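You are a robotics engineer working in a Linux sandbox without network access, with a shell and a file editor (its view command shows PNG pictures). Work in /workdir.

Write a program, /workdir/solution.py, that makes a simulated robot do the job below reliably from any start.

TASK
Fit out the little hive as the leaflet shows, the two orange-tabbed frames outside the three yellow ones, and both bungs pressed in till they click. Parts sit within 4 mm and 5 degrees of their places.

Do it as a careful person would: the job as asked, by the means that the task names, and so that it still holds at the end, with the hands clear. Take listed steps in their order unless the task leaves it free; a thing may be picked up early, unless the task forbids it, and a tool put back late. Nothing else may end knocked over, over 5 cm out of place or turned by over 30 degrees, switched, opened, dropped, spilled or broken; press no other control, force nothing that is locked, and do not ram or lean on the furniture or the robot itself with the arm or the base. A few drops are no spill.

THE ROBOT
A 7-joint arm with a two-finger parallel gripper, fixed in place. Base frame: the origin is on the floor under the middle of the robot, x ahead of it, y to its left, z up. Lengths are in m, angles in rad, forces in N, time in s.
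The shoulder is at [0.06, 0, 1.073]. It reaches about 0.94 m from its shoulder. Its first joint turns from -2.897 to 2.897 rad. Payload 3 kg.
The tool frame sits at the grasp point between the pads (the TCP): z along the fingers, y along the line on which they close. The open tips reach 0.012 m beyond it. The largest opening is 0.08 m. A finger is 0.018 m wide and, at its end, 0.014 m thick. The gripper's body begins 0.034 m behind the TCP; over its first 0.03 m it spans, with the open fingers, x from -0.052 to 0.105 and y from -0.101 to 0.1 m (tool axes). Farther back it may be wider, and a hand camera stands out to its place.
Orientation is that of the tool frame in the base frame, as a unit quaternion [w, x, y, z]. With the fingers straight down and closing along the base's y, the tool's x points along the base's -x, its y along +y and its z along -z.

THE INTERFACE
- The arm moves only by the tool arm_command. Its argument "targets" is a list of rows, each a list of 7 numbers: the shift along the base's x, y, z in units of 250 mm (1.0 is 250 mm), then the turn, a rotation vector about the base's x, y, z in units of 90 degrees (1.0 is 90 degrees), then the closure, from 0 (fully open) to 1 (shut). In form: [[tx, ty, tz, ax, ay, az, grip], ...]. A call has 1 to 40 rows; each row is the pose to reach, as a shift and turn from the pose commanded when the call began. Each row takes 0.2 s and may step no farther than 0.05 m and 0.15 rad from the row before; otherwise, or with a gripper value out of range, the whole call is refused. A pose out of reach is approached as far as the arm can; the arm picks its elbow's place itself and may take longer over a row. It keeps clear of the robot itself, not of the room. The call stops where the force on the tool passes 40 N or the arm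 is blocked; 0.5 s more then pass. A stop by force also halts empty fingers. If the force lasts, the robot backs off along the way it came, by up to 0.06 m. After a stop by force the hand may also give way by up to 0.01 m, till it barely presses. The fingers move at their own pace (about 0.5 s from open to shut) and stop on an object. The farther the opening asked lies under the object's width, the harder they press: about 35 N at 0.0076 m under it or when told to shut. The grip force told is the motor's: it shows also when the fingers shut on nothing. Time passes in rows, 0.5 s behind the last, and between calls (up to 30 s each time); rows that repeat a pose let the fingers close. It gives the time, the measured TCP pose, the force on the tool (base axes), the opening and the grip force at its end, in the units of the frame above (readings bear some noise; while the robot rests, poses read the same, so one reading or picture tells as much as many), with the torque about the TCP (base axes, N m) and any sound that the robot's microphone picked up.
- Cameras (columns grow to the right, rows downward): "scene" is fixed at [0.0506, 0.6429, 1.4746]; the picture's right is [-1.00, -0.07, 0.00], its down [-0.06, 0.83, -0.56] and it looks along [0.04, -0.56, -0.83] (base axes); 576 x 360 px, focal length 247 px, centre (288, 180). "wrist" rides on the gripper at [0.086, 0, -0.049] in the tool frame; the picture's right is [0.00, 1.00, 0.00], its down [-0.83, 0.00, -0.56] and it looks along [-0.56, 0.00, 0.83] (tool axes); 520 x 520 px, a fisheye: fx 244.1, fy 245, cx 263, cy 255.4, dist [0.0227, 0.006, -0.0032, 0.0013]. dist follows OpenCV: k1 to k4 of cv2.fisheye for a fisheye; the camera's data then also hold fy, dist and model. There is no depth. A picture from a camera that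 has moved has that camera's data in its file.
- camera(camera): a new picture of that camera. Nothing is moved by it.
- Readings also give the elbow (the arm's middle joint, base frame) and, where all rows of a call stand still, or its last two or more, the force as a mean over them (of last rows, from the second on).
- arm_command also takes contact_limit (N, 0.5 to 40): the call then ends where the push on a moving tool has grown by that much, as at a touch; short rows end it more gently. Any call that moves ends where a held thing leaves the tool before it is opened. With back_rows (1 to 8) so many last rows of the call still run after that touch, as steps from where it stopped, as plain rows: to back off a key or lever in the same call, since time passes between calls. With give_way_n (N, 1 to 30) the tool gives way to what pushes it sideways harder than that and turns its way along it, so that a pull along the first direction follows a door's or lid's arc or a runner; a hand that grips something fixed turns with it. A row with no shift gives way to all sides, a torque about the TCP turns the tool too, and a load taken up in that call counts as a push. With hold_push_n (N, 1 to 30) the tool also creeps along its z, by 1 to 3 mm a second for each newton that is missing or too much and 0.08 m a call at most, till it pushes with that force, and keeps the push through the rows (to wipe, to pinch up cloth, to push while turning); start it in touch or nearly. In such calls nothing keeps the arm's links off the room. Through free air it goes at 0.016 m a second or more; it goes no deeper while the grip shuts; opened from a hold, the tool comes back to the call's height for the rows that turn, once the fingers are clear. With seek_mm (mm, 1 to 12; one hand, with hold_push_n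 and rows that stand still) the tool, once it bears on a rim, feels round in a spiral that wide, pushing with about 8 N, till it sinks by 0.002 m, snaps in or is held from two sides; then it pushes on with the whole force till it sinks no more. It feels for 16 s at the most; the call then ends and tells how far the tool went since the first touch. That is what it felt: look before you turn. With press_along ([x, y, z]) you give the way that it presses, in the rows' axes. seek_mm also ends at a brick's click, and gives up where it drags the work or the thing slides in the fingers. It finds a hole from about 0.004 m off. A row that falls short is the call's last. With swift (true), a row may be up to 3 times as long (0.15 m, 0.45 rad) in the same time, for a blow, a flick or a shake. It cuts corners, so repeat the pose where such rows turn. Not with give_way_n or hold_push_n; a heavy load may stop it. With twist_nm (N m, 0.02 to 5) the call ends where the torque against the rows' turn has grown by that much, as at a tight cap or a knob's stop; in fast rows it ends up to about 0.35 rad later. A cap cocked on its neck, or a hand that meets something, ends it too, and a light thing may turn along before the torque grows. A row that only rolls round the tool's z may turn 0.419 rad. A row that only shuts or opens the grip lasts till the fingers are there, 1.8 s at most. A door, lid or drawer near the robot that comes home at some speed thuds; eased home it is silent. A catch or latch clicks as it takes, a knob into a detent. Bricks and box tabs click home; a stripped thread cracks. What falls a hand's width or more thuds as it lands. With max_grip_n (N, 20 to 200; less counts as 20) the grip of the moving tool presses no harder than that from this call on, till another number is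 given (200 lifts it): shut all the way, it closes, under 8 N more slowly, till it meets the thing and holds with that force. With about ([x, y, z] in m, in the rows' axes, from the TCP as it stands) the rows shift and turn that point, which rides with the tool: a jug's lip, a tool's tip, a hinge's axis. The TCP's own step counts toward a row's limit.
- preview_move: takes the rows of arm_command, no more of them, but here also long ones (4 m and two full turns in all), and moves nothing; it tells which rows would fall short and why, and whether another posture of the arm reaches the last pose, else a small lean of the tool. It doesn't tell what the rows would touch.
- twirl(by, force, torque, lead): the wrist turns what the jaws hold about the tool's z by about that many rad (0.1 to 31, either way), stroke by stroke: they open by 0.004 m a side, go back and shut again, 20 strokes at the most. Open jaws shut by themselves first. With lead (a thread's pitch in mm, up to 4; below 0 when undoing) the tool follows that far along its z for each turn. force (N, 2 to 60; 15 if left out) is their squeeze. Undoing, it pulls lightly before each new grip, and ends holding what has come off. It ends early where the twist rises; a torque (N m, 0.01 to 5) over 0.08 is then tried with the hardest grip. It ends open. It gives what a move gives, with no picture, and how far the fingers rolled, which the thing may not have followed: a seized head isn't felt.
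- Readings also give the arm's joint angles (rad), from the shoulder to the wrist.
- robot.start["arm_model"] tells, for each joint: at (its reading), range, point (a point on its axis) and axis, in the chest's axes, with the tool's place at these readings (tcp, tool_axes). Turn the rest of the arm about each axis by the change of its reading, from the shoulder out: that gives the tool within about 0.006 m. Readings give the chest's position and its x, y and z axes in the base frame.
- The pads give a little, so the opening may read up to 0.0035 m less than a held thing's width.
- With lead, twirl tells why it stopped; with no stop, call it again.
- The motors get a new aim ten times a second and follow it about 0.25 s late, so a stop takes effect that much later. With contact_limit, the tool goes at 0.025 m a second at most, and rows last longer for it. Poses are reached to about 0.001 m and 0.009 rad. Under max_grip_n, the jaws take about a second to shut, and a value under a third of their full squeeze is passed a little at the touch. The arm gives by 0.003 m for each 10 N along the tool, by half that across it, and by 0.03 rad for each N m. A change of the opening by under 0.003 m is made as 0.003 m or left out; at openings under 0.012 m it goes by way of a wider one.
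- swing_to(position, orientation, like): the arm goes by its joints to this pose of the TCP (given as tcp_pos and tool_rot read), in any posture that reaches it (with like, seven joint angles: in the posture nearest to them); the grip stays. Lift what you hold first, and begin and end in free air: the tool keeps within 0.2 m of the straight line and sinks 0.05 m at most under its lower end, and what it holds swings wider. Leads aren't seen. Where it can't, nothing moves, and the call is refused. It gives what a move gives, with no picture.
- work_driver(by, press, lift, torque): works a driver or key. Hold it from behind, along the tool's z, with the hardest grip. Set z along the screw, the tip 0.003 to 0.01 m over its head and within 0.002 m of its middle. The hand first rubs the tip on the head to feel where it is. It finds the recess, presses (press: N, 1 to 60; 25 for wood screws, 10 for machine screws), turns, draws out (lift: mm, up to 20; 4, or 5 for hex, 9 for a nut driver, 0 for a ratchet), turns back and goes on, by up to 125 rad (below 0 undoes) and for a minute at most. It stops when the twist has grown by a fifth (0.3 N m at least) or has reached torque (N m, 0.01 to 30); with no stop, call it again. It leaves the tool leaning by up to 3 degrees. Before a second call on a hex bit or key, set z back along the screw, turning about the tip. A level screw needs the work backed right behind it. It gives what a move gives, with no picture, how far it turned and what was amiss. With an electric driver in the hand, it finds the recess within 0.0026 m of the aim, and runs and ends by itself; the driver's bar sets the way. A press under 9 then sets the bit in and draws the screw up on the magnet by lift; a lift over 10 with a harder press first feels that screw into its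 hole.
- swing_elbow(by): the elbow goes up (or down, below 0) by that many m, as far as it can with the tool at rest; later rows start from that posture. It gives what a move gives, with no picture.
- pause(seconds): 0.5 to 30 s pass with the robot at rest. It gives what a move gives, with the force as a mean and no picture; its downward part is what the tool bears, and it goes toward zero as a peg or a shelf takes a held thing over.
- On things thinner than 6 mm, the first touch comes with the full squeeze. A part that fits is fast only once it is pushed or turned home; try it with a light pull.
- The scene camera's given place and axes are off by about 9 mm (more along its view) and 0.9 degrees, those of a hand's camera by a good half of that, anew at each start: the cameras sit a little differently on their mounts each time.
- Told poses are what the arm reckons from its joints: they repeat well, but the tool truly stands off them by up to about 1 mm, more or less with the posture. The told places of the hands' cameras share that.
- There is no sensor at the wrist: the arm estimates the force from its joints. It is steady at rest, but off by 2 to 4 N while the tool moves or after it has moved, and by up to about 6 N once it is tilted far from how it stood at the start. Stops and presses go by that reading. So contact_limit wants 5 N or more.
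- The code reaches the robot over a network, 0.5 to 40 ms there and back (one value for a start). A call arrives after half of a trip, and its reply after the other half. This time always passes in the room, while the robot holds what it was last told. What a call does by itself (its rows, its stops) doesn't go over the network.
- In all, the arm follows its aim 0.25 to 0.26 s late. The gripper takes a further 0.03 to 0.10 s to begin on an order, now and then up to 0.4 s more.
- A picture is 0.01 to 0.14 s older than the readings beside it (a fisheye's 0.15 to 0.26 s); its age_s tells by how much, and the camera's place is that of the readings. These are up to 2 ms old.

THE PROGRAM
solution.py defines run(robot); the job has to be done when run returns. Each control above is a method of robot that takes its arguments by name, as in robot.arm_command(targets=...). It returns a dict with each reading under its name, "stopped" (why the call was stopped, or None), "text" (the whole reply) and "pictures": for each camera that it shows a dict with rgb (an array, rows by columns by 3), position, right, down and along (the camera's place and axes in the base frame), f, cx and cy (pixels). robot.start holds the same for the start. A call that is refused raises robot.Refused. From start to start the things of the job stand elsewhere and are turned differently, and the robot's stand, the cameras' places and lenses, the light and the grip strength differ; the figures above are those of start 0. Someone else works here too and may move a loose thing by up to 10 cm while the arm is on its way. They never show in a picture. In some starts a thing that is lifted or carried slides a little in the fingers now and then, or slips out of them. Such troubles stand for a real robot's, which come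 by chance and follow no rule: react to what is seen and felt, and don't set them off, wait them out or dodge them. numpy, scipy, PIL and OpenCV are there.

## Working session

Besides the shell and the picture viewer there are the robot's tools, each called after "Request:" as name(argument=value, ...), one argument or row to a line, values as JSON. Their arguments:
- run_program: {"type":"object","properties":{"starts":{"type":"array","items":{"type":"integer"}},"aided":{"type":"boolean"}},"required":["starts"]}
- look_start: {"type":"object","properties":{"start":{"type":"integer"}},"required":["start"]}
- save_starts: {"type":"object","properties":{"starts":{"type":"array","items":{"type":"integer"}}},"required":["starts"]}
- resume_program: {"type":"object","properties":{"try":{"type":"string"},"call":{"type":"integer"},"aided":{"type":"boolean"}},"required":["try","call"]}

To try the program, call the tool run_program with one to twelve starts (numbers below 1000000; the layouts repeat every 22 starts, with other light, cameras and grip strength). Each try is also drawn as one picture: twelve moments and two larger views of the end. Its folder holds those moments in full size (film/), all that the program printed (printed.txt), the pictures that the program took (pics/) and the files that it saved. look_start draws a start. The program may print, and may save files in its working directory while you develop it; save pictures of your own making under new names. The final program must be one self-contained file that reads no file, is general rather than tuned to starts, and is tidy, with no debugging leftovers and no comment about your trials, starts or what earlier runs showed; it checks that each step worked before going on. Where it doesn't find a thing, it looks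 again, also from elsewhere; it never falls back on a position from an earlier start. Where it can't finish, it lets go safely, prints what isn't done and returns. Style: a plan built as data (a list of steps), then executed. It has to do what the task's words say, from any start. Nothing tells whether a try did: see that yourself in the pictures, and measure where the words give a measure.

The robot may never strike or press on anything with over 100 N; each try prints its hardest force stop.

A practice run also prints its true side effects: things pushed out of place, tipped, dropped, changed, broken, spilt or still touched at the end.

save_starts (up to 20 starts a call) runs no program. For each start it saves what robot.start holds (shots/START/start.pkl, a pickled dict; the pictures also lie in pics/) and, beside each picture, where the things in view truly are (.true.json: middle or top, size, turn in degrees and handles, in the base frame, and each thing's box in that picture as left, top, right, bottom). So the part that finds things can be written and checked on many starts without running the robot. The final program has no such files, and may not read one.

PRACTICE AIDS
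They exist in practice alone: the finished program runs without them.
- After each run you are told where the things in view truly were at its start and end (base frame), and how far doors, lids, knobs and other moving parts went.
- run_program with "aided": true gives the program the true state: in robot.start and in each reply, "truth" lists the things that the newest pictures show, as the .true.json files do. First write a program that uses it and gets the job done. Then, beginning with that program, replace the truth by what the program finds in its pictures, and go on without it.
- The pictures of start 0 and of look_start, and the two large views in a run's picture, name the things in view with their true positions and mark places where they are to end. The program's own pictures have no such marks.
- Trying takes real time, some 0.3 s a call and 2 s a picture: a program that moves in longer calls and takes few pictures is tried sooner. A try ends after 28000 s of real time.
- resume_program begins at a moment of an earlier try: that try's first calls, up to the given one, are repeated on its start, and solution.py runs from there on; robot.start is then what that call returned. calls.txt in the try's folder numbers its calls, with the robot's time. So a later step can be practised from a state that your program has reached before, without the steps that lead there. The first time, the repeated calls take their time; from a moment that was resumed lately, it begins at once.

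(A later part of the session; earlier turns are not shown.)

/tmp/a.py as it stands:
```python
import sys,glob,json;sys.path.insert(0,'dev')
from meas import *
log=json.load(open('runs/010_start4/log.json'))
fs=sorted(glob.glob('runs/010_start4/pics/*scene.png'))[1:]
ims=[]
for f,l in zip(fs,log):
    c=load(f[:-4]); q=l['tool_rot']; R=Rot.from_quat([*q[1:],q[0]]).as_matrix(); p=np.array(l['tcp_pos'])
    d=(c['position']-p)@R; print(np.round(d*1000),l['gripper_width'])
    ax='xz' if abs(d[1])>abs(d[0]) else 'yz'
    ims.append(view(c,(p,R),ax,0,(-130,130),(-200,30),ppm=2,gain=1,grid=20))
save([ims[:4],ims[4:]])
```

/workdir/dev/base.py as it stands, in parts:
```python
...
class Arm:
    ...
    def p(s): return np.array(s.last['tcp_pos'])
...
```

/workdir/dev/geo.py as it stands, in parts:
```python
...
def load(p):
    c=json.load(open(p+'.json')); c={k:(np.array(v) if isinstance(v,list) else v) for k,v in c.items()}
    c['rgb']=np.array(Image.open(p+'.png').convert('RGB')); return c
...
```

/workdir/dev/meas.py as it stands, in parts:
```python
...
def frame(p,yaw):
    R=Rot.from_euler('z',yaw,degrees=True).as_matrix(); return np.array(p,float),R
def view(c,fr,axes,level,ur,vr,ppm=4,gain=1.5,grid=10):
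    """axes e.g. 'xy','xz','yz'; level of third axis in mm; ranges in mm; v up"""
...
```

View /workdir/dev/m.png

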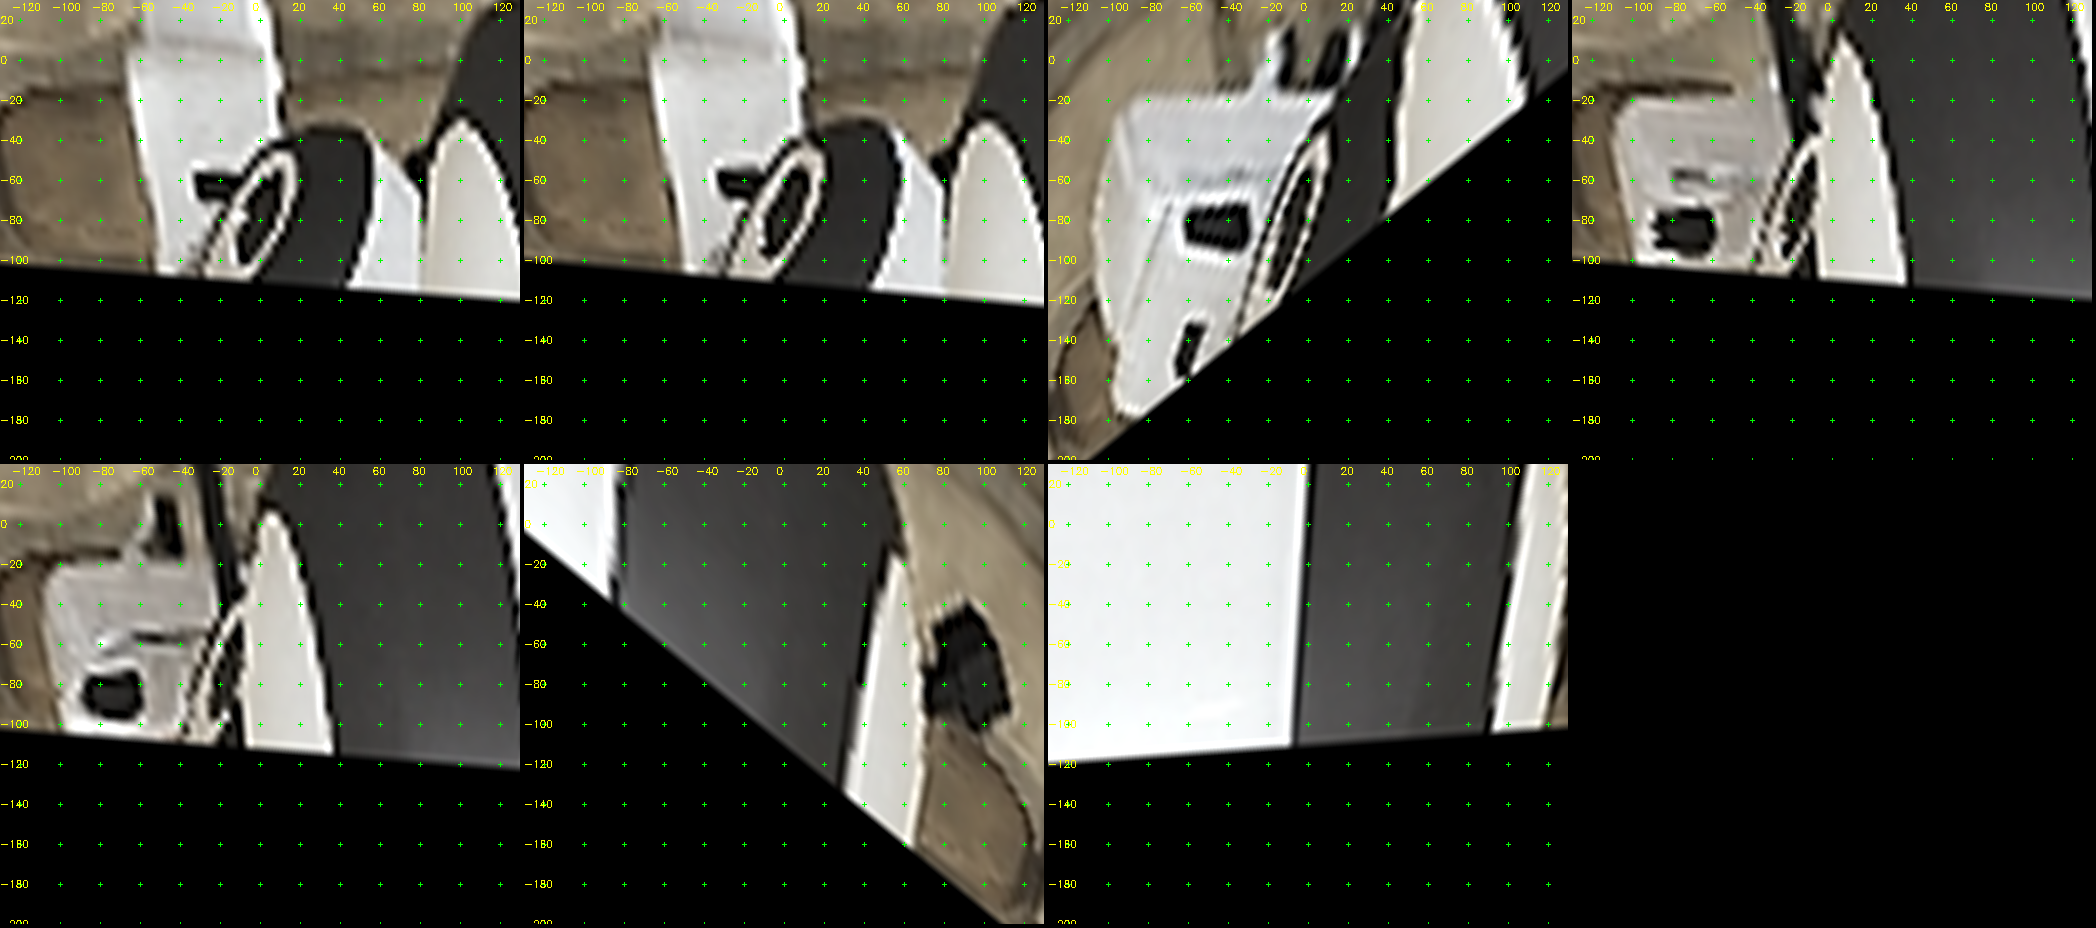

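Request:
run_program(
  starts=[0],
)

```text
start 0: the program ran to its end; ended at 37 s after 31 calls; force stops 0; side effects: none; picture: runs/011_start0/film.png
truly, at the start (base frame, m): hive box middle [0.759, 0.25, 0.805], turned -3.0 degrees; full comb frame middle [0.755, -0.074, 0.797], turned -90.0 degrees; wax sheet frame middle [0.755, 0.04, 0.797], turned -90.0 degrees; wax sheet frame middle [0.755, -0.036, 0.797], turned -90.0 degrees; wax sheet frame middle [0.755, -0.15, 0.797], turned -90.0 degrees; full comb frame middle [0.755, -0.112, 0.797], turned -90.0 degrees; queen excluder grid middle [0.755, 0.002, 0.794], turned -90.0 degrees; green feeder middle [0.619, 0.045, 0.766], turned -127.0 degrees; cork float middle [0.569, -0.111, 0.763], turned 32.0 degrees; entrance gate middle [0.524, 0.234, 0.752], turned 4.0 degrees; crown board middle [0.576, 0.543, 0.754], turned -103.0 degrees; hive roof middle [0.779, 0.512, 0.777], turned -96.0 degrees; red bung middle [0.586, 0.234, 0.751], turned -172.0 degrees; red bung middle [0.542, 0.32, 0.751], turned 178.0 degrees
truly, at the end (base frame, m): hive box middle [0.759, 0.25, 0.805], turned -3.0 degrees; full comb frame middle [0.755, -0.074, 0.797], turned -90.0 degrees; wax sheet frame middle [0.755, 0.04, 0.797], turned -90.0 degrees; wax sheet frame middle [0.755, -0.036, 0.797], turned -90.0 degrees; wax sheet frame middle [0.755, -0.15, 0.797], turned -90.0 degrees; full comb frame middle [0.755, -0.112, 0.797], turned -90.0 degrees; queen excluder grid middle [0.755, 0.002, 0.794], turned -90.0 degrees; green feeder middle [0.619, 0.045, 0.766], turned -127.0 degrees; cork float middle [0.569, -0.111, 0.763], turned 32.0 degrees; entrance gate middle [0.524, 0.234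, 0.752], turned 4.0 degrees; crown board middle [0.576, 0.543, 0.754], turned -103.0 degrees; hive roof middle [0.779, 0.512, 0.777], turned -96.0 degrees; red bung middle [0.586, 0.234, 0.751], turned -172.0 degrees; red bung middle [0.542, 0.32, 0.751], turned 178.0 degrees
```

```bash
cd /workdir; sed -i 's/010_start4/011_start0/g; s/(-130,130),(-200,30),ppm=2/(-125,125),(-200,30),ppm=2/' /tmp/a.py; python3 /tmp/a.py
```

```text
[ 168.  294. -112.] 0.08
[ 169.  293. -113.] 0.0161
[ -87.  328. -112.] 0.0161
[-293.  170. -113.] 0.0161
[-293.  170. -111.] 0.08
[-328.  -90. -110.] 0.08
[-170. -293. -113.] 0.0161
```

View /workdir/dev/m.png

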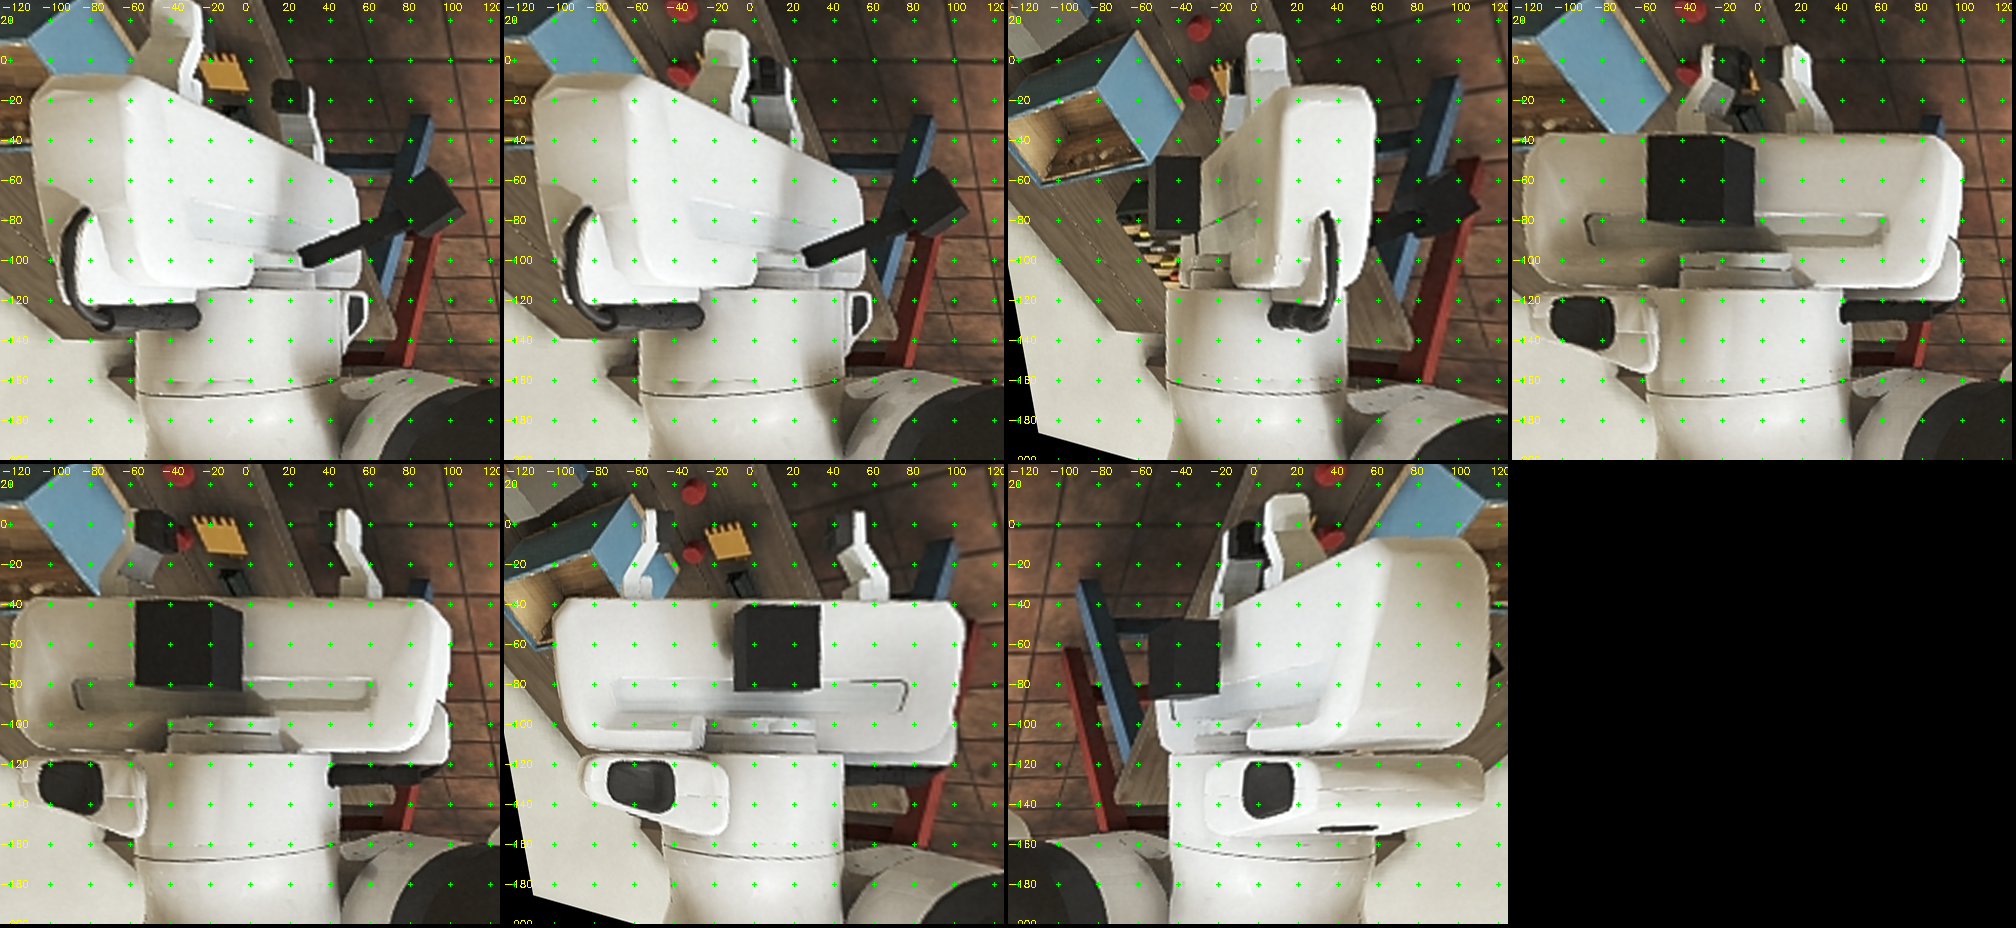

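```bash
mkdir -p /workdir/src; cd /workdir; cat > src/a_geometry.py <<'E'
"""Fit out the little hive as its leaflet shows.

The hand camera is calibrated on the spot, and every thing is found by fitting
a model of its edges to the pictures.  Grips are chosen by checking reach and
clearance against those models.  The job itself is the list PLAN near the end.
"""
import itertools
from dataclasses import dataclass, field

import cv2
import numpy as np
from scipy.optimize import least_squares
from scipy.spatial import ConvexHull
from scipy.spatial.transform import Rotation

MM = 0.001
DEG = np.pi / 180


# ---------------------------------------------------------------- poses

def shift(x=0.0, y=0.0, z=0.0):
    pose = np.eye(4)
    pose[:3, 3] = x, y, z
    return pose


def turn(x=0.0, y=0.0, z=0.0):
    """The pose that turns by this rotation vector."""
    pose = np.eye(4)
    pose[:3, :3] = cv2.Rodrigues(np.array([x, y, z], float))[0]
    return pose


def inv(pose):
    out = np.eye(4)
    out[:3, :3] = pose[:3, :3].T
    out[:3, 3] = -pose[:3, 3] @ pose[:3, :3]
    return out


def apply(pose, points):
    return points @ pose[:3, :3].T + pose[:3, 3]


def rotvec(pose):
    return Rotation.from_matrix(pose[:3, :3]).as_rotvec()


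def heading(pose, axis=0):
    return np.arctan2(pose[1, axis], pose[0, axis])


def wrap(angle):
    return (angle + np.pi) % (2 * np.pi) - np.pi


def unit(vectors):
    return vectors / (np.linalg.norm(vectors, axis=-1, keepdims=True) + 1e-12)


def apart(a, b):
    """Distance and angle between two poses."""
    return np.linalg.norm(a[:3, 3] - b[:3, 3]), np.linalg.norm(rotvec(inv(a) @ b))


# ---------------------------------------------------------------- shapes

def box(colour, x, y, z):
    """A convex piece.  Sizes are in mm; a single number is a half width."""
    spans = [(-s, s) if np.isscalar(s) else s for s in (x, y, z)]
    return colour, np.array(list(itertools.product(*spans)), float)


def prism(colour, axis, span, outline):
    """An outline in the other two axes, drawn out along one axis."""
    return colour, np.array([np.insert(np.array(p, float), axis, s) for s in span for p in outline])


def rod(colour, radius, z, x=0.0):
    angles = np.arange(24) * 15 * DEG
    return prism(colour, 2, z, np.c_[x + radius * np.cos(angles), radius * np.sin(angles)])


def mirrored(axis, *pieces):
    sign = np.where(np.arange(3) == axis, -1, 1)
    return [*pieces, *[(colour, corners * sign) for colour, corners in pieces]]


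class Shape:
    """A rigid thing made of convex pieces, with points along its edges and on its faces."""

    def __init__(self, pieces, pitch=3.0):
        self.colours = np.array([colour for colour, _ in pieces])
        self.pieces = [corners * MM for _, corners in pieces]
        self.corners = np.vstack(self.pieces)
        self.low, self.high = self.corners.min(0), self.corners.max(0)
        self.middle = (self.low + self.high) / 2
        self.radius = np.linalg.norm(self.corners - self.middle, axis=1).max()
        hulls = [ConvexHull(corners) for corners in self.pieces]
        planes = [np.unique(hull.equations.round(7), axis=0) for hull in hulls]
        self.planes = np.vstack(planes)
        self.first = np.cumsum([0] + [len(p) for p in planes[:-1]])
        self._sample_edges(hulls, pitch * MM)
        self._sample_faces(hulls, pitch * MM)

    def _sample_edges(self, hulls, pitch):
        rows = []
        for owner, hull in enumerate(hulls):
            for i, j in ((i, j) for i, near in enumerate(hull.neighbors) for j in near if j > i):
                one, two = hull.equations[i, :3], hull.equations[j, :3]
                if one @ two < 0.9999:
                    a, b = hull.points[np.intersect1d(hull.simplices[i], hull.simplices[j])]
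                    count = max(1, round(np.linalg.norm(b - a) / pitch))
                    rows += [np.r_[a + (b - a) * (k + 0.5) / count, unit(b - a), one, two, owner]
                             for k in range(count)]
        rows = np.array(rows)
        points, one, two = rows[:, :3], rows[:, 6:9], rows[:, 9:12]
        own = self.colours[rows[:, 12].astype(int)]
        beyond = [self.colour_at(points + 0.15 * MM * way) for way in (one - two, two - one, one + two)]
        seam = ((beyond[0] == own) & (beyond[1] == "") | (beyond[1] == own) & (beyond[0] == "")) & (beyond[2] == "")
        buried = (beyond[0] != "") & (beyond[1] != "") & (beyond[2] != "")
        keep = ~seam & ~buried
        self.edge, self.tangent, self.one, self.two = points[keep], rows[keep, 3:6], one[keep], two[keep]
        self.smooth = (self.one * self.two).sum(1) > 0.95

    def _sample_faces(self, hulls, pitch):
        random = np.random.default_rng(0)
        points, normals, colours = [], [], []
        for colour, hull in zip(self.colours, hulls):
            for (a, b, c), plane in zip(hull.points[hull.simplices], hull.equations):
                area = np.linalg.norm(np.cross(b - a, c - a)) / 2
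                weights = random.dirichlet((1.5, 1.5, 1.5), int(area / (1.6 * pitch) ** 2 + random.random()))
                points += list(weights @ (a, b, c))
                normals += [plane[:3]] * len(weights)
                colours += [colour] * len(weights)
        points, normals = np.array(points), np.array(normals)
        keep = self.distance(points + 0.15 * MM * normals) > 0
        self.face, self.normal, self.face_colour = points[keep], normals[keep], np.array(colours)[keep]

    def _gaps(self, points):
        return np.maximum.reduceat(points @ self.planes[:, :3].T + self.planes[:, 3], self.first, axis=1)

    def distance(self, points):
        """How far the points lie outside, at the least; below zero inside."""
        return self._gaps(points).min(1)

    def colour_at(self, points):
        gaps = self._gaps(points)
        return np.where(gaps.min(1) < 0, self.colours[gaps.argmin(1)], "")

    def hides(self, eye, points, grow=-0.05 * MM):
        """Which of the points can't be seen from the eye."""
        rays = points - eye
        nearest = np.clip(rays @ (self.middle - eye) / (rays * rays).sum(1), 0, 1)
        close = np.linalg.norm(eye + nearest[:, None] * rays - self.middle, axis=1) < self.radius + grow + MM
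        hidden = np.zeros(len(points), bool)
        if close.any():
            outside = (self.planes[:, :3] @ eye + self.planes[:, 3] - grow).astype(np.float32)
            rate = (rays[close] @ self.planes[:, :3].T + 1e-12).astype(np.float32)
            crossing = -outside / rate
            enters = np.maximum.reduceat(np.where(rate < 0, crossing, 0), self.first, axis=1)
            leaves = np.minimum.reduceat(np.where(rate > 0, crossing, 1), self.first, axis=1)
            hidden[close] = (np.maximum(enters, 0) < np.minimum(leaves, 1)).any(1)
        return hidden


E
cat > src/b_models.py <<'E'
# ---------------------------------------------------------------- the hand and the kit

PALM = Shape([
    ("hand", np.array([(a * x, b * y, z) for x, y, z in ((18, 96, -34), (22, 101, -42), (32, 101, -106))
                       for a in (-1, 1) for b in (-1, 1)], float)),
    box("hand", (-53, -20), 18, (-82, -45.5)),
    prism("hand", 1, (-14, 14), [(86, -47), (106, -59), (94, -79), (28, -106), (25, -90)]),
    prism("hand", 2, (-150, -106), [(-48, 48), (20, 102), (48, 48), (48, -48), (-50, -85), (-85, -50)]),
    box("hand", 62, 62, (-270, -150))], pitch=6)
FINGER = Shape([
    box("hand", 9, (0, 14), (-6, 12)),
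    prism("hand", 0, (-10.5, 10.5), [(3, -6), (14, -6), (26, -22), (26, -34), (3, -34)])], pitch=3)

SPACERS = (-108, -79, -50, -20.5, 8.5, 37.5, 57.5, 108)
HIVE = Shape([
    box("wood", 124, 70, (0, 12)),
    box("wood", 45, (-102, -70), (4, 14)),
    box("white", (-84, -56), (-70.3, -70), (58, 86)),
    *mirrored(0, box("blue", (118, 124), 70, (12, 131)), box("wood", (110, 118), 64, (12, 121)),
              box("metal", (26.3, 32.5), (-75.5, -70), (14, 50)),
              box("metal", (19.5, 32.5), (-79, -75.5), (14, 46))),
    *mirrored(1, box("blue", 118, (64, 70), (12, 131)), box("wood", 110, (59, 64), (12, 121)),
              box("wood", 110, (50, 59), (83.5, 93.5)),
              *[prism("wood", 1, (50, 59), [(x - 3.5, 93.5), (x - 3.5, 100), (x, 104.5), (x + 3.5, 100),
                                             (x + 3.5, 93.5)]) for x in SPACERS])], pitch=4)


def frame_shape(tab):
    return Shape([box("wood", 10, 58, (70, 80)), box(tab, 5, 15, (80, 94)),
                  *mirrored(1, box("wood", 8, (41, 49), (0, 70))), box("wood", 8, 41, (0, 6)),
                  box("wax", 2, 41, (6, 70))])


GRID = Shape([box("grey", 6, 58, (76, 86)), box("grey", 5, 15, (86, 100)), box("grid", 2.5, 49, (0, 76))])
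FEEDER = Shape([
    box("green", 19, 44, (0, 3)),
    *mirrored(0, box("green", (19, 22), 47, (0, 38))),
    *mirrored(1, box("green", 19, (44, 47), (0, 38)), box("green", 22, (47, 58), (27, 38)),
              box("green", 11, (44, 50), (38, 52)))])
FLOAT = Shape([box("cork", 17, 42, (0, 10)), rod("cork", 6, (10, 46))], pitch=2.5)
GATE = Shape([
    box("gold", 25.5, (-4, 0), (9, 50)),
    *[box("gold", (x - 2.5, x + 2.5), (-4, 0), (0, 9)) for x in (-23, -11.5, 0, 11.5, 23)],
    box("gold", 7.5, (-24, -4), (36, 50)), box("gold", 7.5, (-24, -14), (50, 66))], pitch=2)
CROWN = Shape([box("pine", 117, 63, (0, 8)), rod("cork", 12, (8, 29)),
               *[rod("hole", 11, (7.9, 8.2), x) for x in (-70, 70)]], pitch=4)
BUNG = Shape([rod("red", 11, (0, 8)), rod("red", 15, (8, 23))], pitch=2)
ROOF = Shape([
    *mirrored(0, box("blue", (126, 131), 77, (0, 30))), *mirrored(1, box("blue", 126, (72, 77), (0, 30))),
    prism("blue", 0, (-131, 131), [(-77, 30), (77, 30), (0, 51)]),
    *mirrored(1, prism("slate", 0, (-135, 135), [(0, 52), (0, 55.5), (84, 33), (84, 30)])),
    box("cork", 60, 7, (53, 74))], pitch=4)
RACK = Shape([
    *mirrored(1, box("dark", 64, (112, 120), (0, 85))),
    *mirrored(0, box("dark", (52, 64), 112, (60, 80)))], pitch=4)
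HOLDER = Shape([box("dark", 16, 32, (0, 4)), *mirrored(0, box("dark", (2.75, 10.75), 32, (4, 25)))], pitch=2.5)


E
cat > src/c_vision.py <<'E'
# ---------------------------------------------------------------- pictures

def hand_parts(tool, opening):
    return [(PALM, tool), (FINGER, tool @ shift(y=opening / 2)),
            (FINGER, tool @ turn(z=np.pi) @ shift(y=opening / 2))]


class View:
    """A picture of the hand camera, with the state of the hand when it was taken."""

    def __init__(self, picture, tool, opening, mount):
        self.rgb = np.asarray(picture["rgb"], np.uint8)
        self.image = cv2.GaussianBlur(self.rgb.astype(np.float32), (0, 0), 0.6)
        self.focal = np.array([picture["f"], picture["fy"]])
        self.centre = np.array([picture["cx"], picture["cy"]])
        self.bend = np.r_[picture["dist"][::-1], 1.0]
        self.told = shift(*picture["position"])
        axes = np.array([picture["right"], picture["down"], picture["along"]]).T
        self.told[:3, :3] = Rotation.from_matrix(axes).as_matrix()
        self.tool, self.opening = tool, opening
        self.set_mount(mount)

    def set_mount(self, mount):
        self.pose = self.told @ shift(*mount[3:]) @ turn(*mount[:3])
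        self.eye = self.pose[:3, 3]

    def pixels(self, points):
        local = (points - self.eye) @ self.pose[:3, :3]
        off = np.hypot(local[..., 0], local[..., 1]) + 1e-12
        angle = np.arctan2(off, local[..., 2])
        return local[..., :2] * (angle * np.polyval(self.bend, angle ** 2) / off)[..., None] * self.focal + self.centre

    def rays(self, pixels):
        flat = (pixels - self.centre) / self.focal
        angle = bent = np.linalg.norm(flat, axis=-1, keepdims=True)
        for _ in range(6):
            angle = bent / np.polyval(self.bend, angle ** 2)
        return np.concatenate([unit(flat) * np.sin(angle), np.cos(angle)], -1) @ self.pose[:3, :3].T

    def on_level(self, pixels, height):
        rays = self.rays(pixels)
        return self.eye + rays * ((height - self.eye[2]) / np.minimum(rays[..., 2:], -1e-6))

    def shows(self, points, others=()):
        """Which points are in the picture and hidden neither by the hand nor by the other things."""
        pixels = self.pixels(points)
        size = np.array(self.rgb.shape[1::-1])
        seen = (np.abs(pixels - size / 2) < size / 2 - 6).all(1)
        seen &= np.linalg.norm((pixels - self.centre) / self.focal, axis=1) < 1.1
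        palm, *fingers = hand_parts(self.tool, self.opening)
        screens = [(shape, pose, 1.5 * MM) for shape, pose in (*fingers, *others)]
        for shape, pose, grow in screens:
            back = inv(pose)
            seen[seen] = ~shape.hides(apply(back, self.eye), apply(back, points[seen]), grow)
        local, eye = apply(inv(self.tool), points), apply(inv(self.tool), self.eye)
        behind = local[:, 2] + (local[:, 0] - eye[0]) * (eye[2] + 32 * MM) / (-eye[0] - 20 * MM) * -1 < eye[2]
        return seen & ~behind

    def sample(self, pixels, image=None):
        pixels = pixels.astype(np.float32)
        return cv2.remap(self.image if image is None else image, pixels[..., 0], pixels[..., 1],
                         cv2.INTER_LINEAR, borderMode=cv2.BORDER_REPLICATE)


def visible_edges(shape, pose, view, others=()):
    """Indices of the shape's edge points that should show as edges in the view."""
    eye = apply(inv(pose), view.eye)
    sight = unit(eye - shape.edge)
    one, two = (sight * shape.one).sum(1), (sight * shape.two).sum(1)
    able = np.where(shape.smooth, one * two <= 0, np.maximum(one, two) > 0.02)
    index = np.flatnonzero(able & (np.abs((sight * shape.tangent).sum(1)) < 0.97))
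    index = index[view.shows(apply(pose, shape.edge[index]), others)]
    return index[~shape.hides(eye, shape.edge[index] + 0.5 * MM * sight[index])]


E
cat > dev/lib.py <<'E'
import sys,glob,json,os,time
import numpy as np,cv2
from PIL import Image
os.chdir('/workdir')
src=''.join(open(f).read() for f in sorted(glob.glob('src/*.py')))
import types
S=types.ModuleType('S'); sys.modules['S']=S; open('/tmp/S.py','w').write(src); exec(compile(src,'/tmp/S.py','exec'),S.__dict__)
globals().update({k:v for k,v in S.__dict__.items() if not k.startswith('__')})
def pic(p):
    c=json.load(open(p+'.json')); c['rgb']=np.array(Image.open(p+'.png').convert('RGB')); return c
_c=pic('start0/pics/000_wrist'); 
def _told(c):
    T=shift(*c['position']); T[:3,:3]=Rotation.from_matrix(np.array([c['right'],c['down'],c['along']]).T).as_matrix(); return T
def tool_of(r):
    q=r['tool_rot']; T=shift(*r['tcp_pos']); T[:3,:3]=Rotation.from_quat([*q[1:],q[0]]).as_matrix(); return T
def run_views(run,mount=np.zeros(6),opening=0.08):
    import pickle
    d=glob.glob(f'runs/{run}')+glob.glob(f'runs/{run}_*'); d=d[0]; s=int(d.split('start')[1])
    fs=sorted(glob.glob(d+'/pics/*wrist.png')); cs=[pic(f[:-4]) for f in fs]
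    st=pickle.load(open(f'shots/{s if os.path.exists(f"shots/{s}") else s%22}/start.pkl','rb'))
    M=inv(_told(st['pictures']['wrist']))@tool_of(st)
    return [View(c,_told(c)@M,opening,mount) for c in cs]
def truth(s):
    th={}
    for c in ('scene','wrist'):
        for t in json.load(open(f'shots/{s}/pics/000_{c}.true.json'))['things']: th[(t['name'],tuple(t['centre']))]=t
    return list(th.values())
def true_pose(t,shape):
    R=turn(z=t['yaw']*DEG)
    if t['tilt'] and 'gate' in t['name']: R=R@turn(x=t['tilt']*DEG)
    return shift(*t['centre'])@R@shift(*-shape.middle)
def overlay(view,items,n=640,pad=1.15,gain=1.4,others=(),dots=True,centre=None,radius=None):
    sh,T=items[0]; c=apply(T,sh.middle if centre is None else np.array(centre)*MM); rad=(sh.radius if radius is None else radius*MM)*pad
    d=unit(c-view.eye); u=unit(np.cross(d,[0,0,1.]) if abs(d[2])<0.97 else np.cross(d,view.pose[:3,1])); v=np.cross(d,u)
    a=(np.arange(n)+.5)/n*2*rad-rad
    P=c+a[None,:,None]*u+a[:,None,None]*v
    m=view.pixels(P).astype(np.float32); im=cv2.remap(view.rgb,m[...,0],m[...,1],cv2.INTER_CUBIC)
    im=np.clip(255*(im/255.)**(1/gain),0,255).astype(np.uint8)
    L=np.linalg.norm(c-view.eye)
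    for sh,T in items:
        if not dots: break
        i=visible_edges(sh,T,view,others); p=apply(T,sh.edge[i])-view.eye; p=p*(L/(p@d))[:,None]
        for x,y in zip((p@u+rad)/2/rad*n-.5,(p@v+rad)/2/rad*n-.5):
            if abs(x)<3000 and abs(y)<3000: cv2.circle(im,(int(x*16),int(y*16)),14,(255,0,255),-1,cv2.LINE_AA,4)
    return im
def save(rows,f='dev/m.png'):
    rs=[]
    for r in rows:
        if not len(r): continue
        h=max(i.shape[0] for i in r); rs.append(np.hstack([np.pad(i,((0,h-i.shape[0]),(0,4),(0,0))) for i in r]))
    w=max(r.shape[1] for r in rs)
    Image.fromarray(np.vstack([np.pad(r,((0,4),(0,w-r.shape[1]),(0,0))) for r in rs])).save(f)
def grid(ims,cols): save([ims[i:i+cols] for i in range(0,len(ims),cols)])
E
cat > /tmp/a.py <<'E'
import sys;sys.path.insert(0,'/workdir/dev')
import time;t=time.time()
from lib import *
print(time.time()-t,len(HIVE.edge),len(HIVE.planes),len(HIVE.face))
x=np.load('dev/cal006.npy');print(x)
V=run_views('006',np.r_[-x[:3],x[3:]])
print(np.round(inv(V[0].tool)@V[0].told,4))
t=[t for t in truth(4) if 'box' in t['name']][0];T=true_pose(t,HIVE)
for i,v in enumerate(V): print(i,np.round(apply(inv(T),v.eye)*1000),len(visible_edges(HIVE,T,v)),end=' | ')
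E
python3 /tmp/a.py
```

```text
0.7192082405090332 2727 214 6613
[-0.00271328 -0.00289415  0.00199506 -0.00045224 -0.00231714  0.01101742]
[[ 1.800e-03 -8.263e-01 -5.632e-01  8.550e-02]
 [ 1.000e+00  2.400e-03 -4.000e-04 -2.000e-04]
 [ 1.700e-03 -5.632e-01  8.263e-01 -4.890e-02]
 [ 0.000e+00  0.000e+00  0.000e+00  1.000e+00]]
0 [272. -88. 390.] 1522 | 1 [129. -10. 344.] 1408 | 2 [ 97. -30. 325.] 1438 | 3 [177. -89. 265.] 1463 | 4 [ 96.  -5. 325.] 1464 | 5 [ 35.  13. 325.] 1477 | 6 [ 29. -65. 264.] 985 | 7 [  1. -32. 243.] 1428 | 8 [ -2. -15. 264.] 1415 | 9 [ 73. -12. 232.] 1404 | 10 [ -1. -14. 243.] 1301 | 11 [ -1.  -6. 265.] 1488 | 12 [   7. -155.  260.] 1104 | 13 [ -43. -219.  206.] 1031 | 14 [  10. -229.  119.] 271 | 15 [  36. -213.   99.] 231 | 16 [ 108. -279.   99.] 323 | 17 [ 256. -158.   98.] 370 | 18 [ 215. -237.   85.] 274 | 19 [ 158. -221.   87.] 163 | 20 [ 302. -132.   69.] 428 | 21 [214. -77.  68.] 0 | 22 [287.  -2. 109.] 131 | 23 [324.  -1.  86.] 200 | 24 [ 230. -103.   94.] 142 | 25 [158. 119. 179.] 321 | 26 [216. 220. 149.] 676 | 27 [252. 248.  99.] 420 | 28 [213. 320. 104.] 342 | 29 [108. 310. 133.] 227 | 30 [ 51. 206. 190.] 375 | 31 [ -8. 203. 229.] 370 | 32 [-42. 397. 174.] 696 | 33 [-45. 461. 101.] 312 | 34 [ 255. -364.  129.] 264 | 35 [ 193. -345.  123.] 0 | 36 [ 344. -360.   58.] 305 | 37 [ 134. -400.  139.] 0 | 38 [ 170. -366.   73.] 0 | 39 [   5. -203.  149.] 0 | 
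```

```bash
cd /workdir; python3 - <<'E'
s=open('src/c_vision.py').read()
a=s.index("        behind = local"); b=s.index("        return seen & ~behind")
s=s[:a]+"        behind = local[:, 2] - eye[2] < (local[:, 0] - eye[0]) * (-32 * MM - eye[2]) / (20 * MM - eye[0])\n"+s[b:]
s+='''class Edges:
    """What a view shows across each visible edge point of a thing, up to `reach` pixels to either side."""
    STEP = 0.5

    def __init__(self, shape, pose, view, others, reach):
        self.index = visible_edges(shape, pose, view, others)
        self.view, self.reach = view, reach
        self.points = apply(pose, shape.edge[self.index])
        pixels = view.pixels(self.points)
        slope = np.stack([view.pixels(self.points + 0.1 * MM * e) - pixels for e in np.eye(3)], -1) / (0.1 * MM)
        along = unit(np.einsum("nij,nj->ni", slope, shape.tangent[self.index] @ pose[:3, :3].T))
        across = along[:, ::-1] * (1, -1)
        self.rate = np.einsum("ni,nij->nj", across, slope)
        self.offsets = np.arange(-reach, reach + 0.1, self.STEP)
        self.strength = self.peak = self.place = np.zeros((len(pixels), len(self.offsets)))
        if not len(pixels):
            return
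        wider = np.arange(-reach - 1.5, reach + 1.6, self.STEP)
        line = pixels[:, None] + wider[:, None] * across[:, None]
        colour = sum(view.sample(line + k * along[:, None]) for k in (-1.2, 0, 1.2)) / 3
        step = np.linalg.norm(colour[:, 4:] - colour[:, :-4], axis=2)
        before, here, after = step[:, :-2], step[:, 1:-1], step[:, 2:]
        faint = 7 + 0.09 * colour[:, 3:-3].mean(2)
        self.strength = here ** 2 / (here ** 2 + faint ** 2)
        self.peak = self.strength * ((here >= before) & (here > after))
        nudge = (after - before) / np.maximum(4 * here - 2 * before - 2 * after, 1e-3)
        self.place = self.offsets + self.STEP * np.clip(nudge, -0.5, 0.5)

    def jacobian(self, frame):
        """Pixels across the edge for each small turn and shift of the thing in this frame."""
        return np.c_[np.cross(self.points - frame[:3, 3], self.rate) @ frame[:3, :3], self.rate @ frame[:3, :3]]

    def match(self, expected, width):
        """For each point, the picture's edge nearest to the expected offset, and a weight for it."""
        weights = self.peak * np.exp(-0.5 * ((self.place - expected[:, None]) / width) ** 2)
        best = np.arange(len(weights)), weights.argmax(1)
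        return self.place[best], weights[best]

    def votes(self, expected, width):
        """For each column of expected offsets, how well the picture's edges agree with it."""
        near = np.exp(-0.5 * ((self.offsets[:, None] - self.offsets) / width) ** 2)
        merit = np.minimum(self.peak ** 2 @ near, np.max(self.peak ** 2, axis=1, keepdims=True))
        merit[:, [0, -1]] = merit.mean(1, keepdims=True)
        bins = np.clip((expected + self.reach) / self.STEP + 0.5, 0, len(self.offsets) - 1).astype(int)
        return np.take_along_axis(merit, bins, 1).sum(0)


def settle(edges, jacobians, start, widths):
    """Robust least squares on matched edges; the unknowns are scaled to a spread of one."""
    answer = np.zeros(len(start))
    for width in widths:
        normal, right = np.eye(len(start)) * 2.0, -2.0 * start
        for seen, jacobian in zip(edges, jacobians):
            offset, weight = seen.match(jacobian @ answer, width)
            normal += jacobian.T * weight @ jacobian
            right += jacobian.T * weight @ offset
        answer = np.linalg.solve(normal, right)
    return answer


def fit(shape, pose, views, frame, spread, others=(), rounds=3):
    """Move the pose till the shape's edges lie on the views' edges.

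    `spread` tells how far off it may be, as turns about and shifts along the frame's axes.
    Returns the pose and the share of its visible edges that are there.
    """
    spread = np.asarray(spread, float)
    scale = np.diag(spread)[:, spread > 0]
    total = np.zeros(scale.shape[1])
    random = np.random.default_rng(1)

    def moved(by):
        step = scale @ by
        return frame @ shift(*step[3:]) @ turn(*step[:3]) @ inv(frame) @ pose

    for search in (1.0, 0.3, 0, 0)[-rounds - 1:]:
        nearest = min(np.linalg.norm(view.eye - apply(pose, shape.middle)) for view in views)
        sway = np.linalg.norm(spread[3:]) + np.linalg.norm(spread[:3]) * shape.radius
        reach = int(np.clip(1.3 * search * sway * 245 / nearest, 4, 30))
        edges = [Edges(shape, moved(total), view, others, reach) for view in views]
        edges = [seen for seen in edges if len(seen.index)]
        if sum(len(seen.index) for seen in edges) < 12:
            return pose, 0.0
        jacobians = [seen.jacobian(frame) @ scale for seen in edges]
        if search:
            best = np.zeros(len(total))
            for size in search * np.array([1, 0.4, 0.15]):
                tries = best + size * np.r_[[0 * best], random.uniform(-1.6, 1.6, (700, len(best)))]
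                width = max(0.9, 0.22 * reach * size / search)
                votes = sum(seen.votes(j @ tries.T, width) for seen, j in zip(edges, jacobians))
                best = tries[np.argmax(votes * np.exp(-0.02 * ((total + tries) ** 2).sum(1)))]
            total = total + best
        else:
            step = settle(edges, jacobians, total, (1.5, 1.2, 1.0, 0.8, 0.8))
            total = total + step
    found = np.concatenate([seen.match(j @ step, 1.0)[1] for seen, j in zip(edges, jacobians)])
    return moved(total), found.mean()


def fit_standing(shape, pose, views, others=(), off=8 * MM, askew=5 * DEG):
    """The fit of a thing that rests on something level."""
    return fit(shape, pose, views, shift(*apply(pose, shape.middle)), (0, 0, askew, off, off, 0), others)


'''
open('src/c_vision.py','w').write(s)
E
cat > /tmp/a.py <<'E'
import sys;sys.path.insert(0,'/workdir/dev')
from lib import *
x=np.load('dev/cal006.npy')
V=run_views('006',np.r_[-x[:3],x[3:]])
t=[t for t in truth(4) if 'box' in t['name']][0];T=true_pose(t,HIVE)
t0=time.time();T2,q=fit_standing(HIVE,T,V[1:14]);print(time.time()-t0,q,np.round((inv(T)@T2)[:3,3]*1000,2),rotvec(inv(T)@T2)/DEG)
grid([overlay(V[i],[(HIVE,T2)],n=1000,pad=0.95) for i in (10,13)],2)
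E
python3 /tmp/a.py
```

```text
1.1337296962738037 0.5781272317728988 [-0.45 -0.65  0.  ] [0.         0.         0.42586706]
```

View /workdir/dev/m.png

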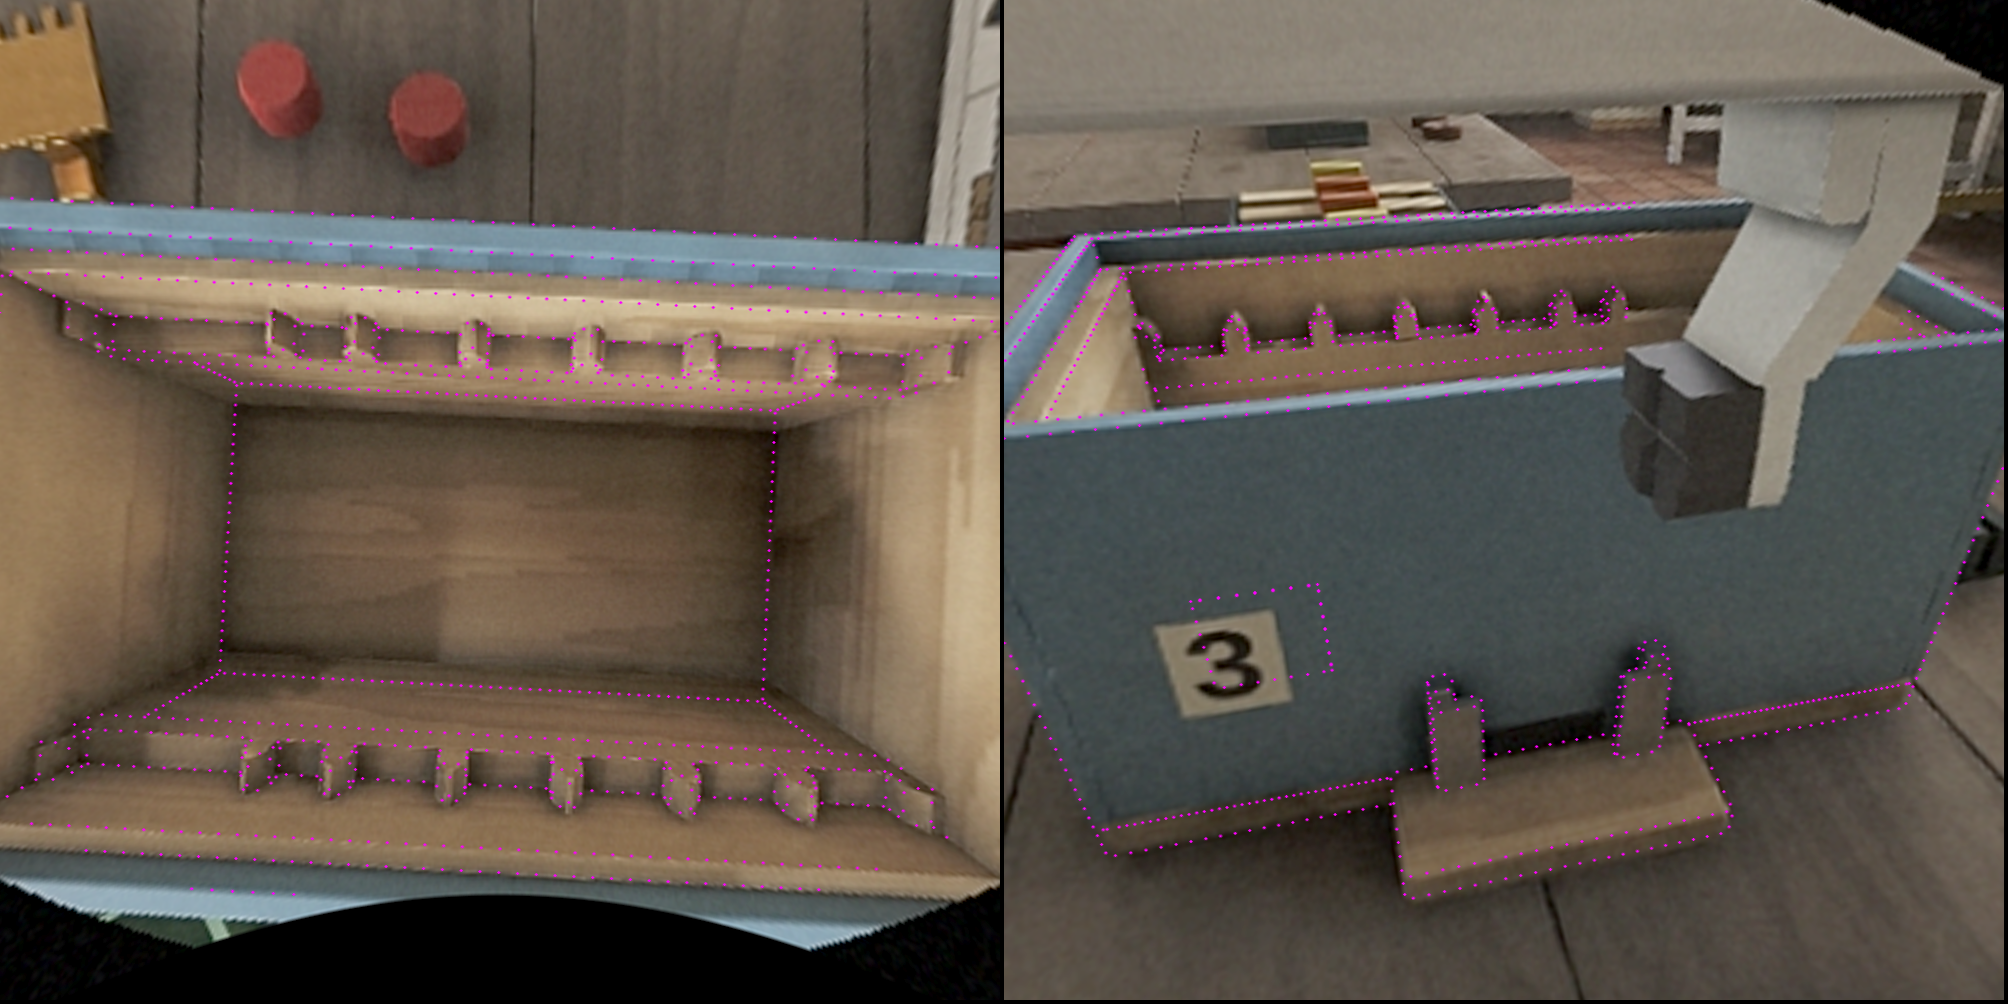

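```bash
cd /workdir; cat > /tmp/a.py <<'E'
import sys;sys.path.insert(0,'/workdir/dev')
from lib import *
x=np.load('dev/cal006.npy')
V=run_views('006',np.r_[-x[:3],x[3:]])
t=[t for t in truth(4) if 'box' in t['name']][0];T=true_pose(t,HIVE)
e=HIVE.edge*1000
i=np.flatnonzero((abs(e[:,2]-131)<.1)&(abs(e[:,1]+70)<.1));print(len(i))
v=V[13];print(v.shows(apply(T,HIVE.edge[i])).sum(), np.round(apply(inv(v.tool),apply(T,HIVE.edge[i[::10]]))*1000))
eye=apply(inv(T),v.eye);print(HIVE.hides(eye,HIVE.edge[i]+0.5*MM*unit(eye-HIVE.edge[i])).sum())
E
python3 /tmp/a.py
```

```text
61
44 [[ -65. -173.   24.]
 [ -76.   32.   23.]
 [ -74.   -8.   23.]
 [ -71.  -48.   23.]
 [ -69.  -88.   23.]
 [ -67. -128.   24.]
 [ -65. -168.   24.]]
0
```

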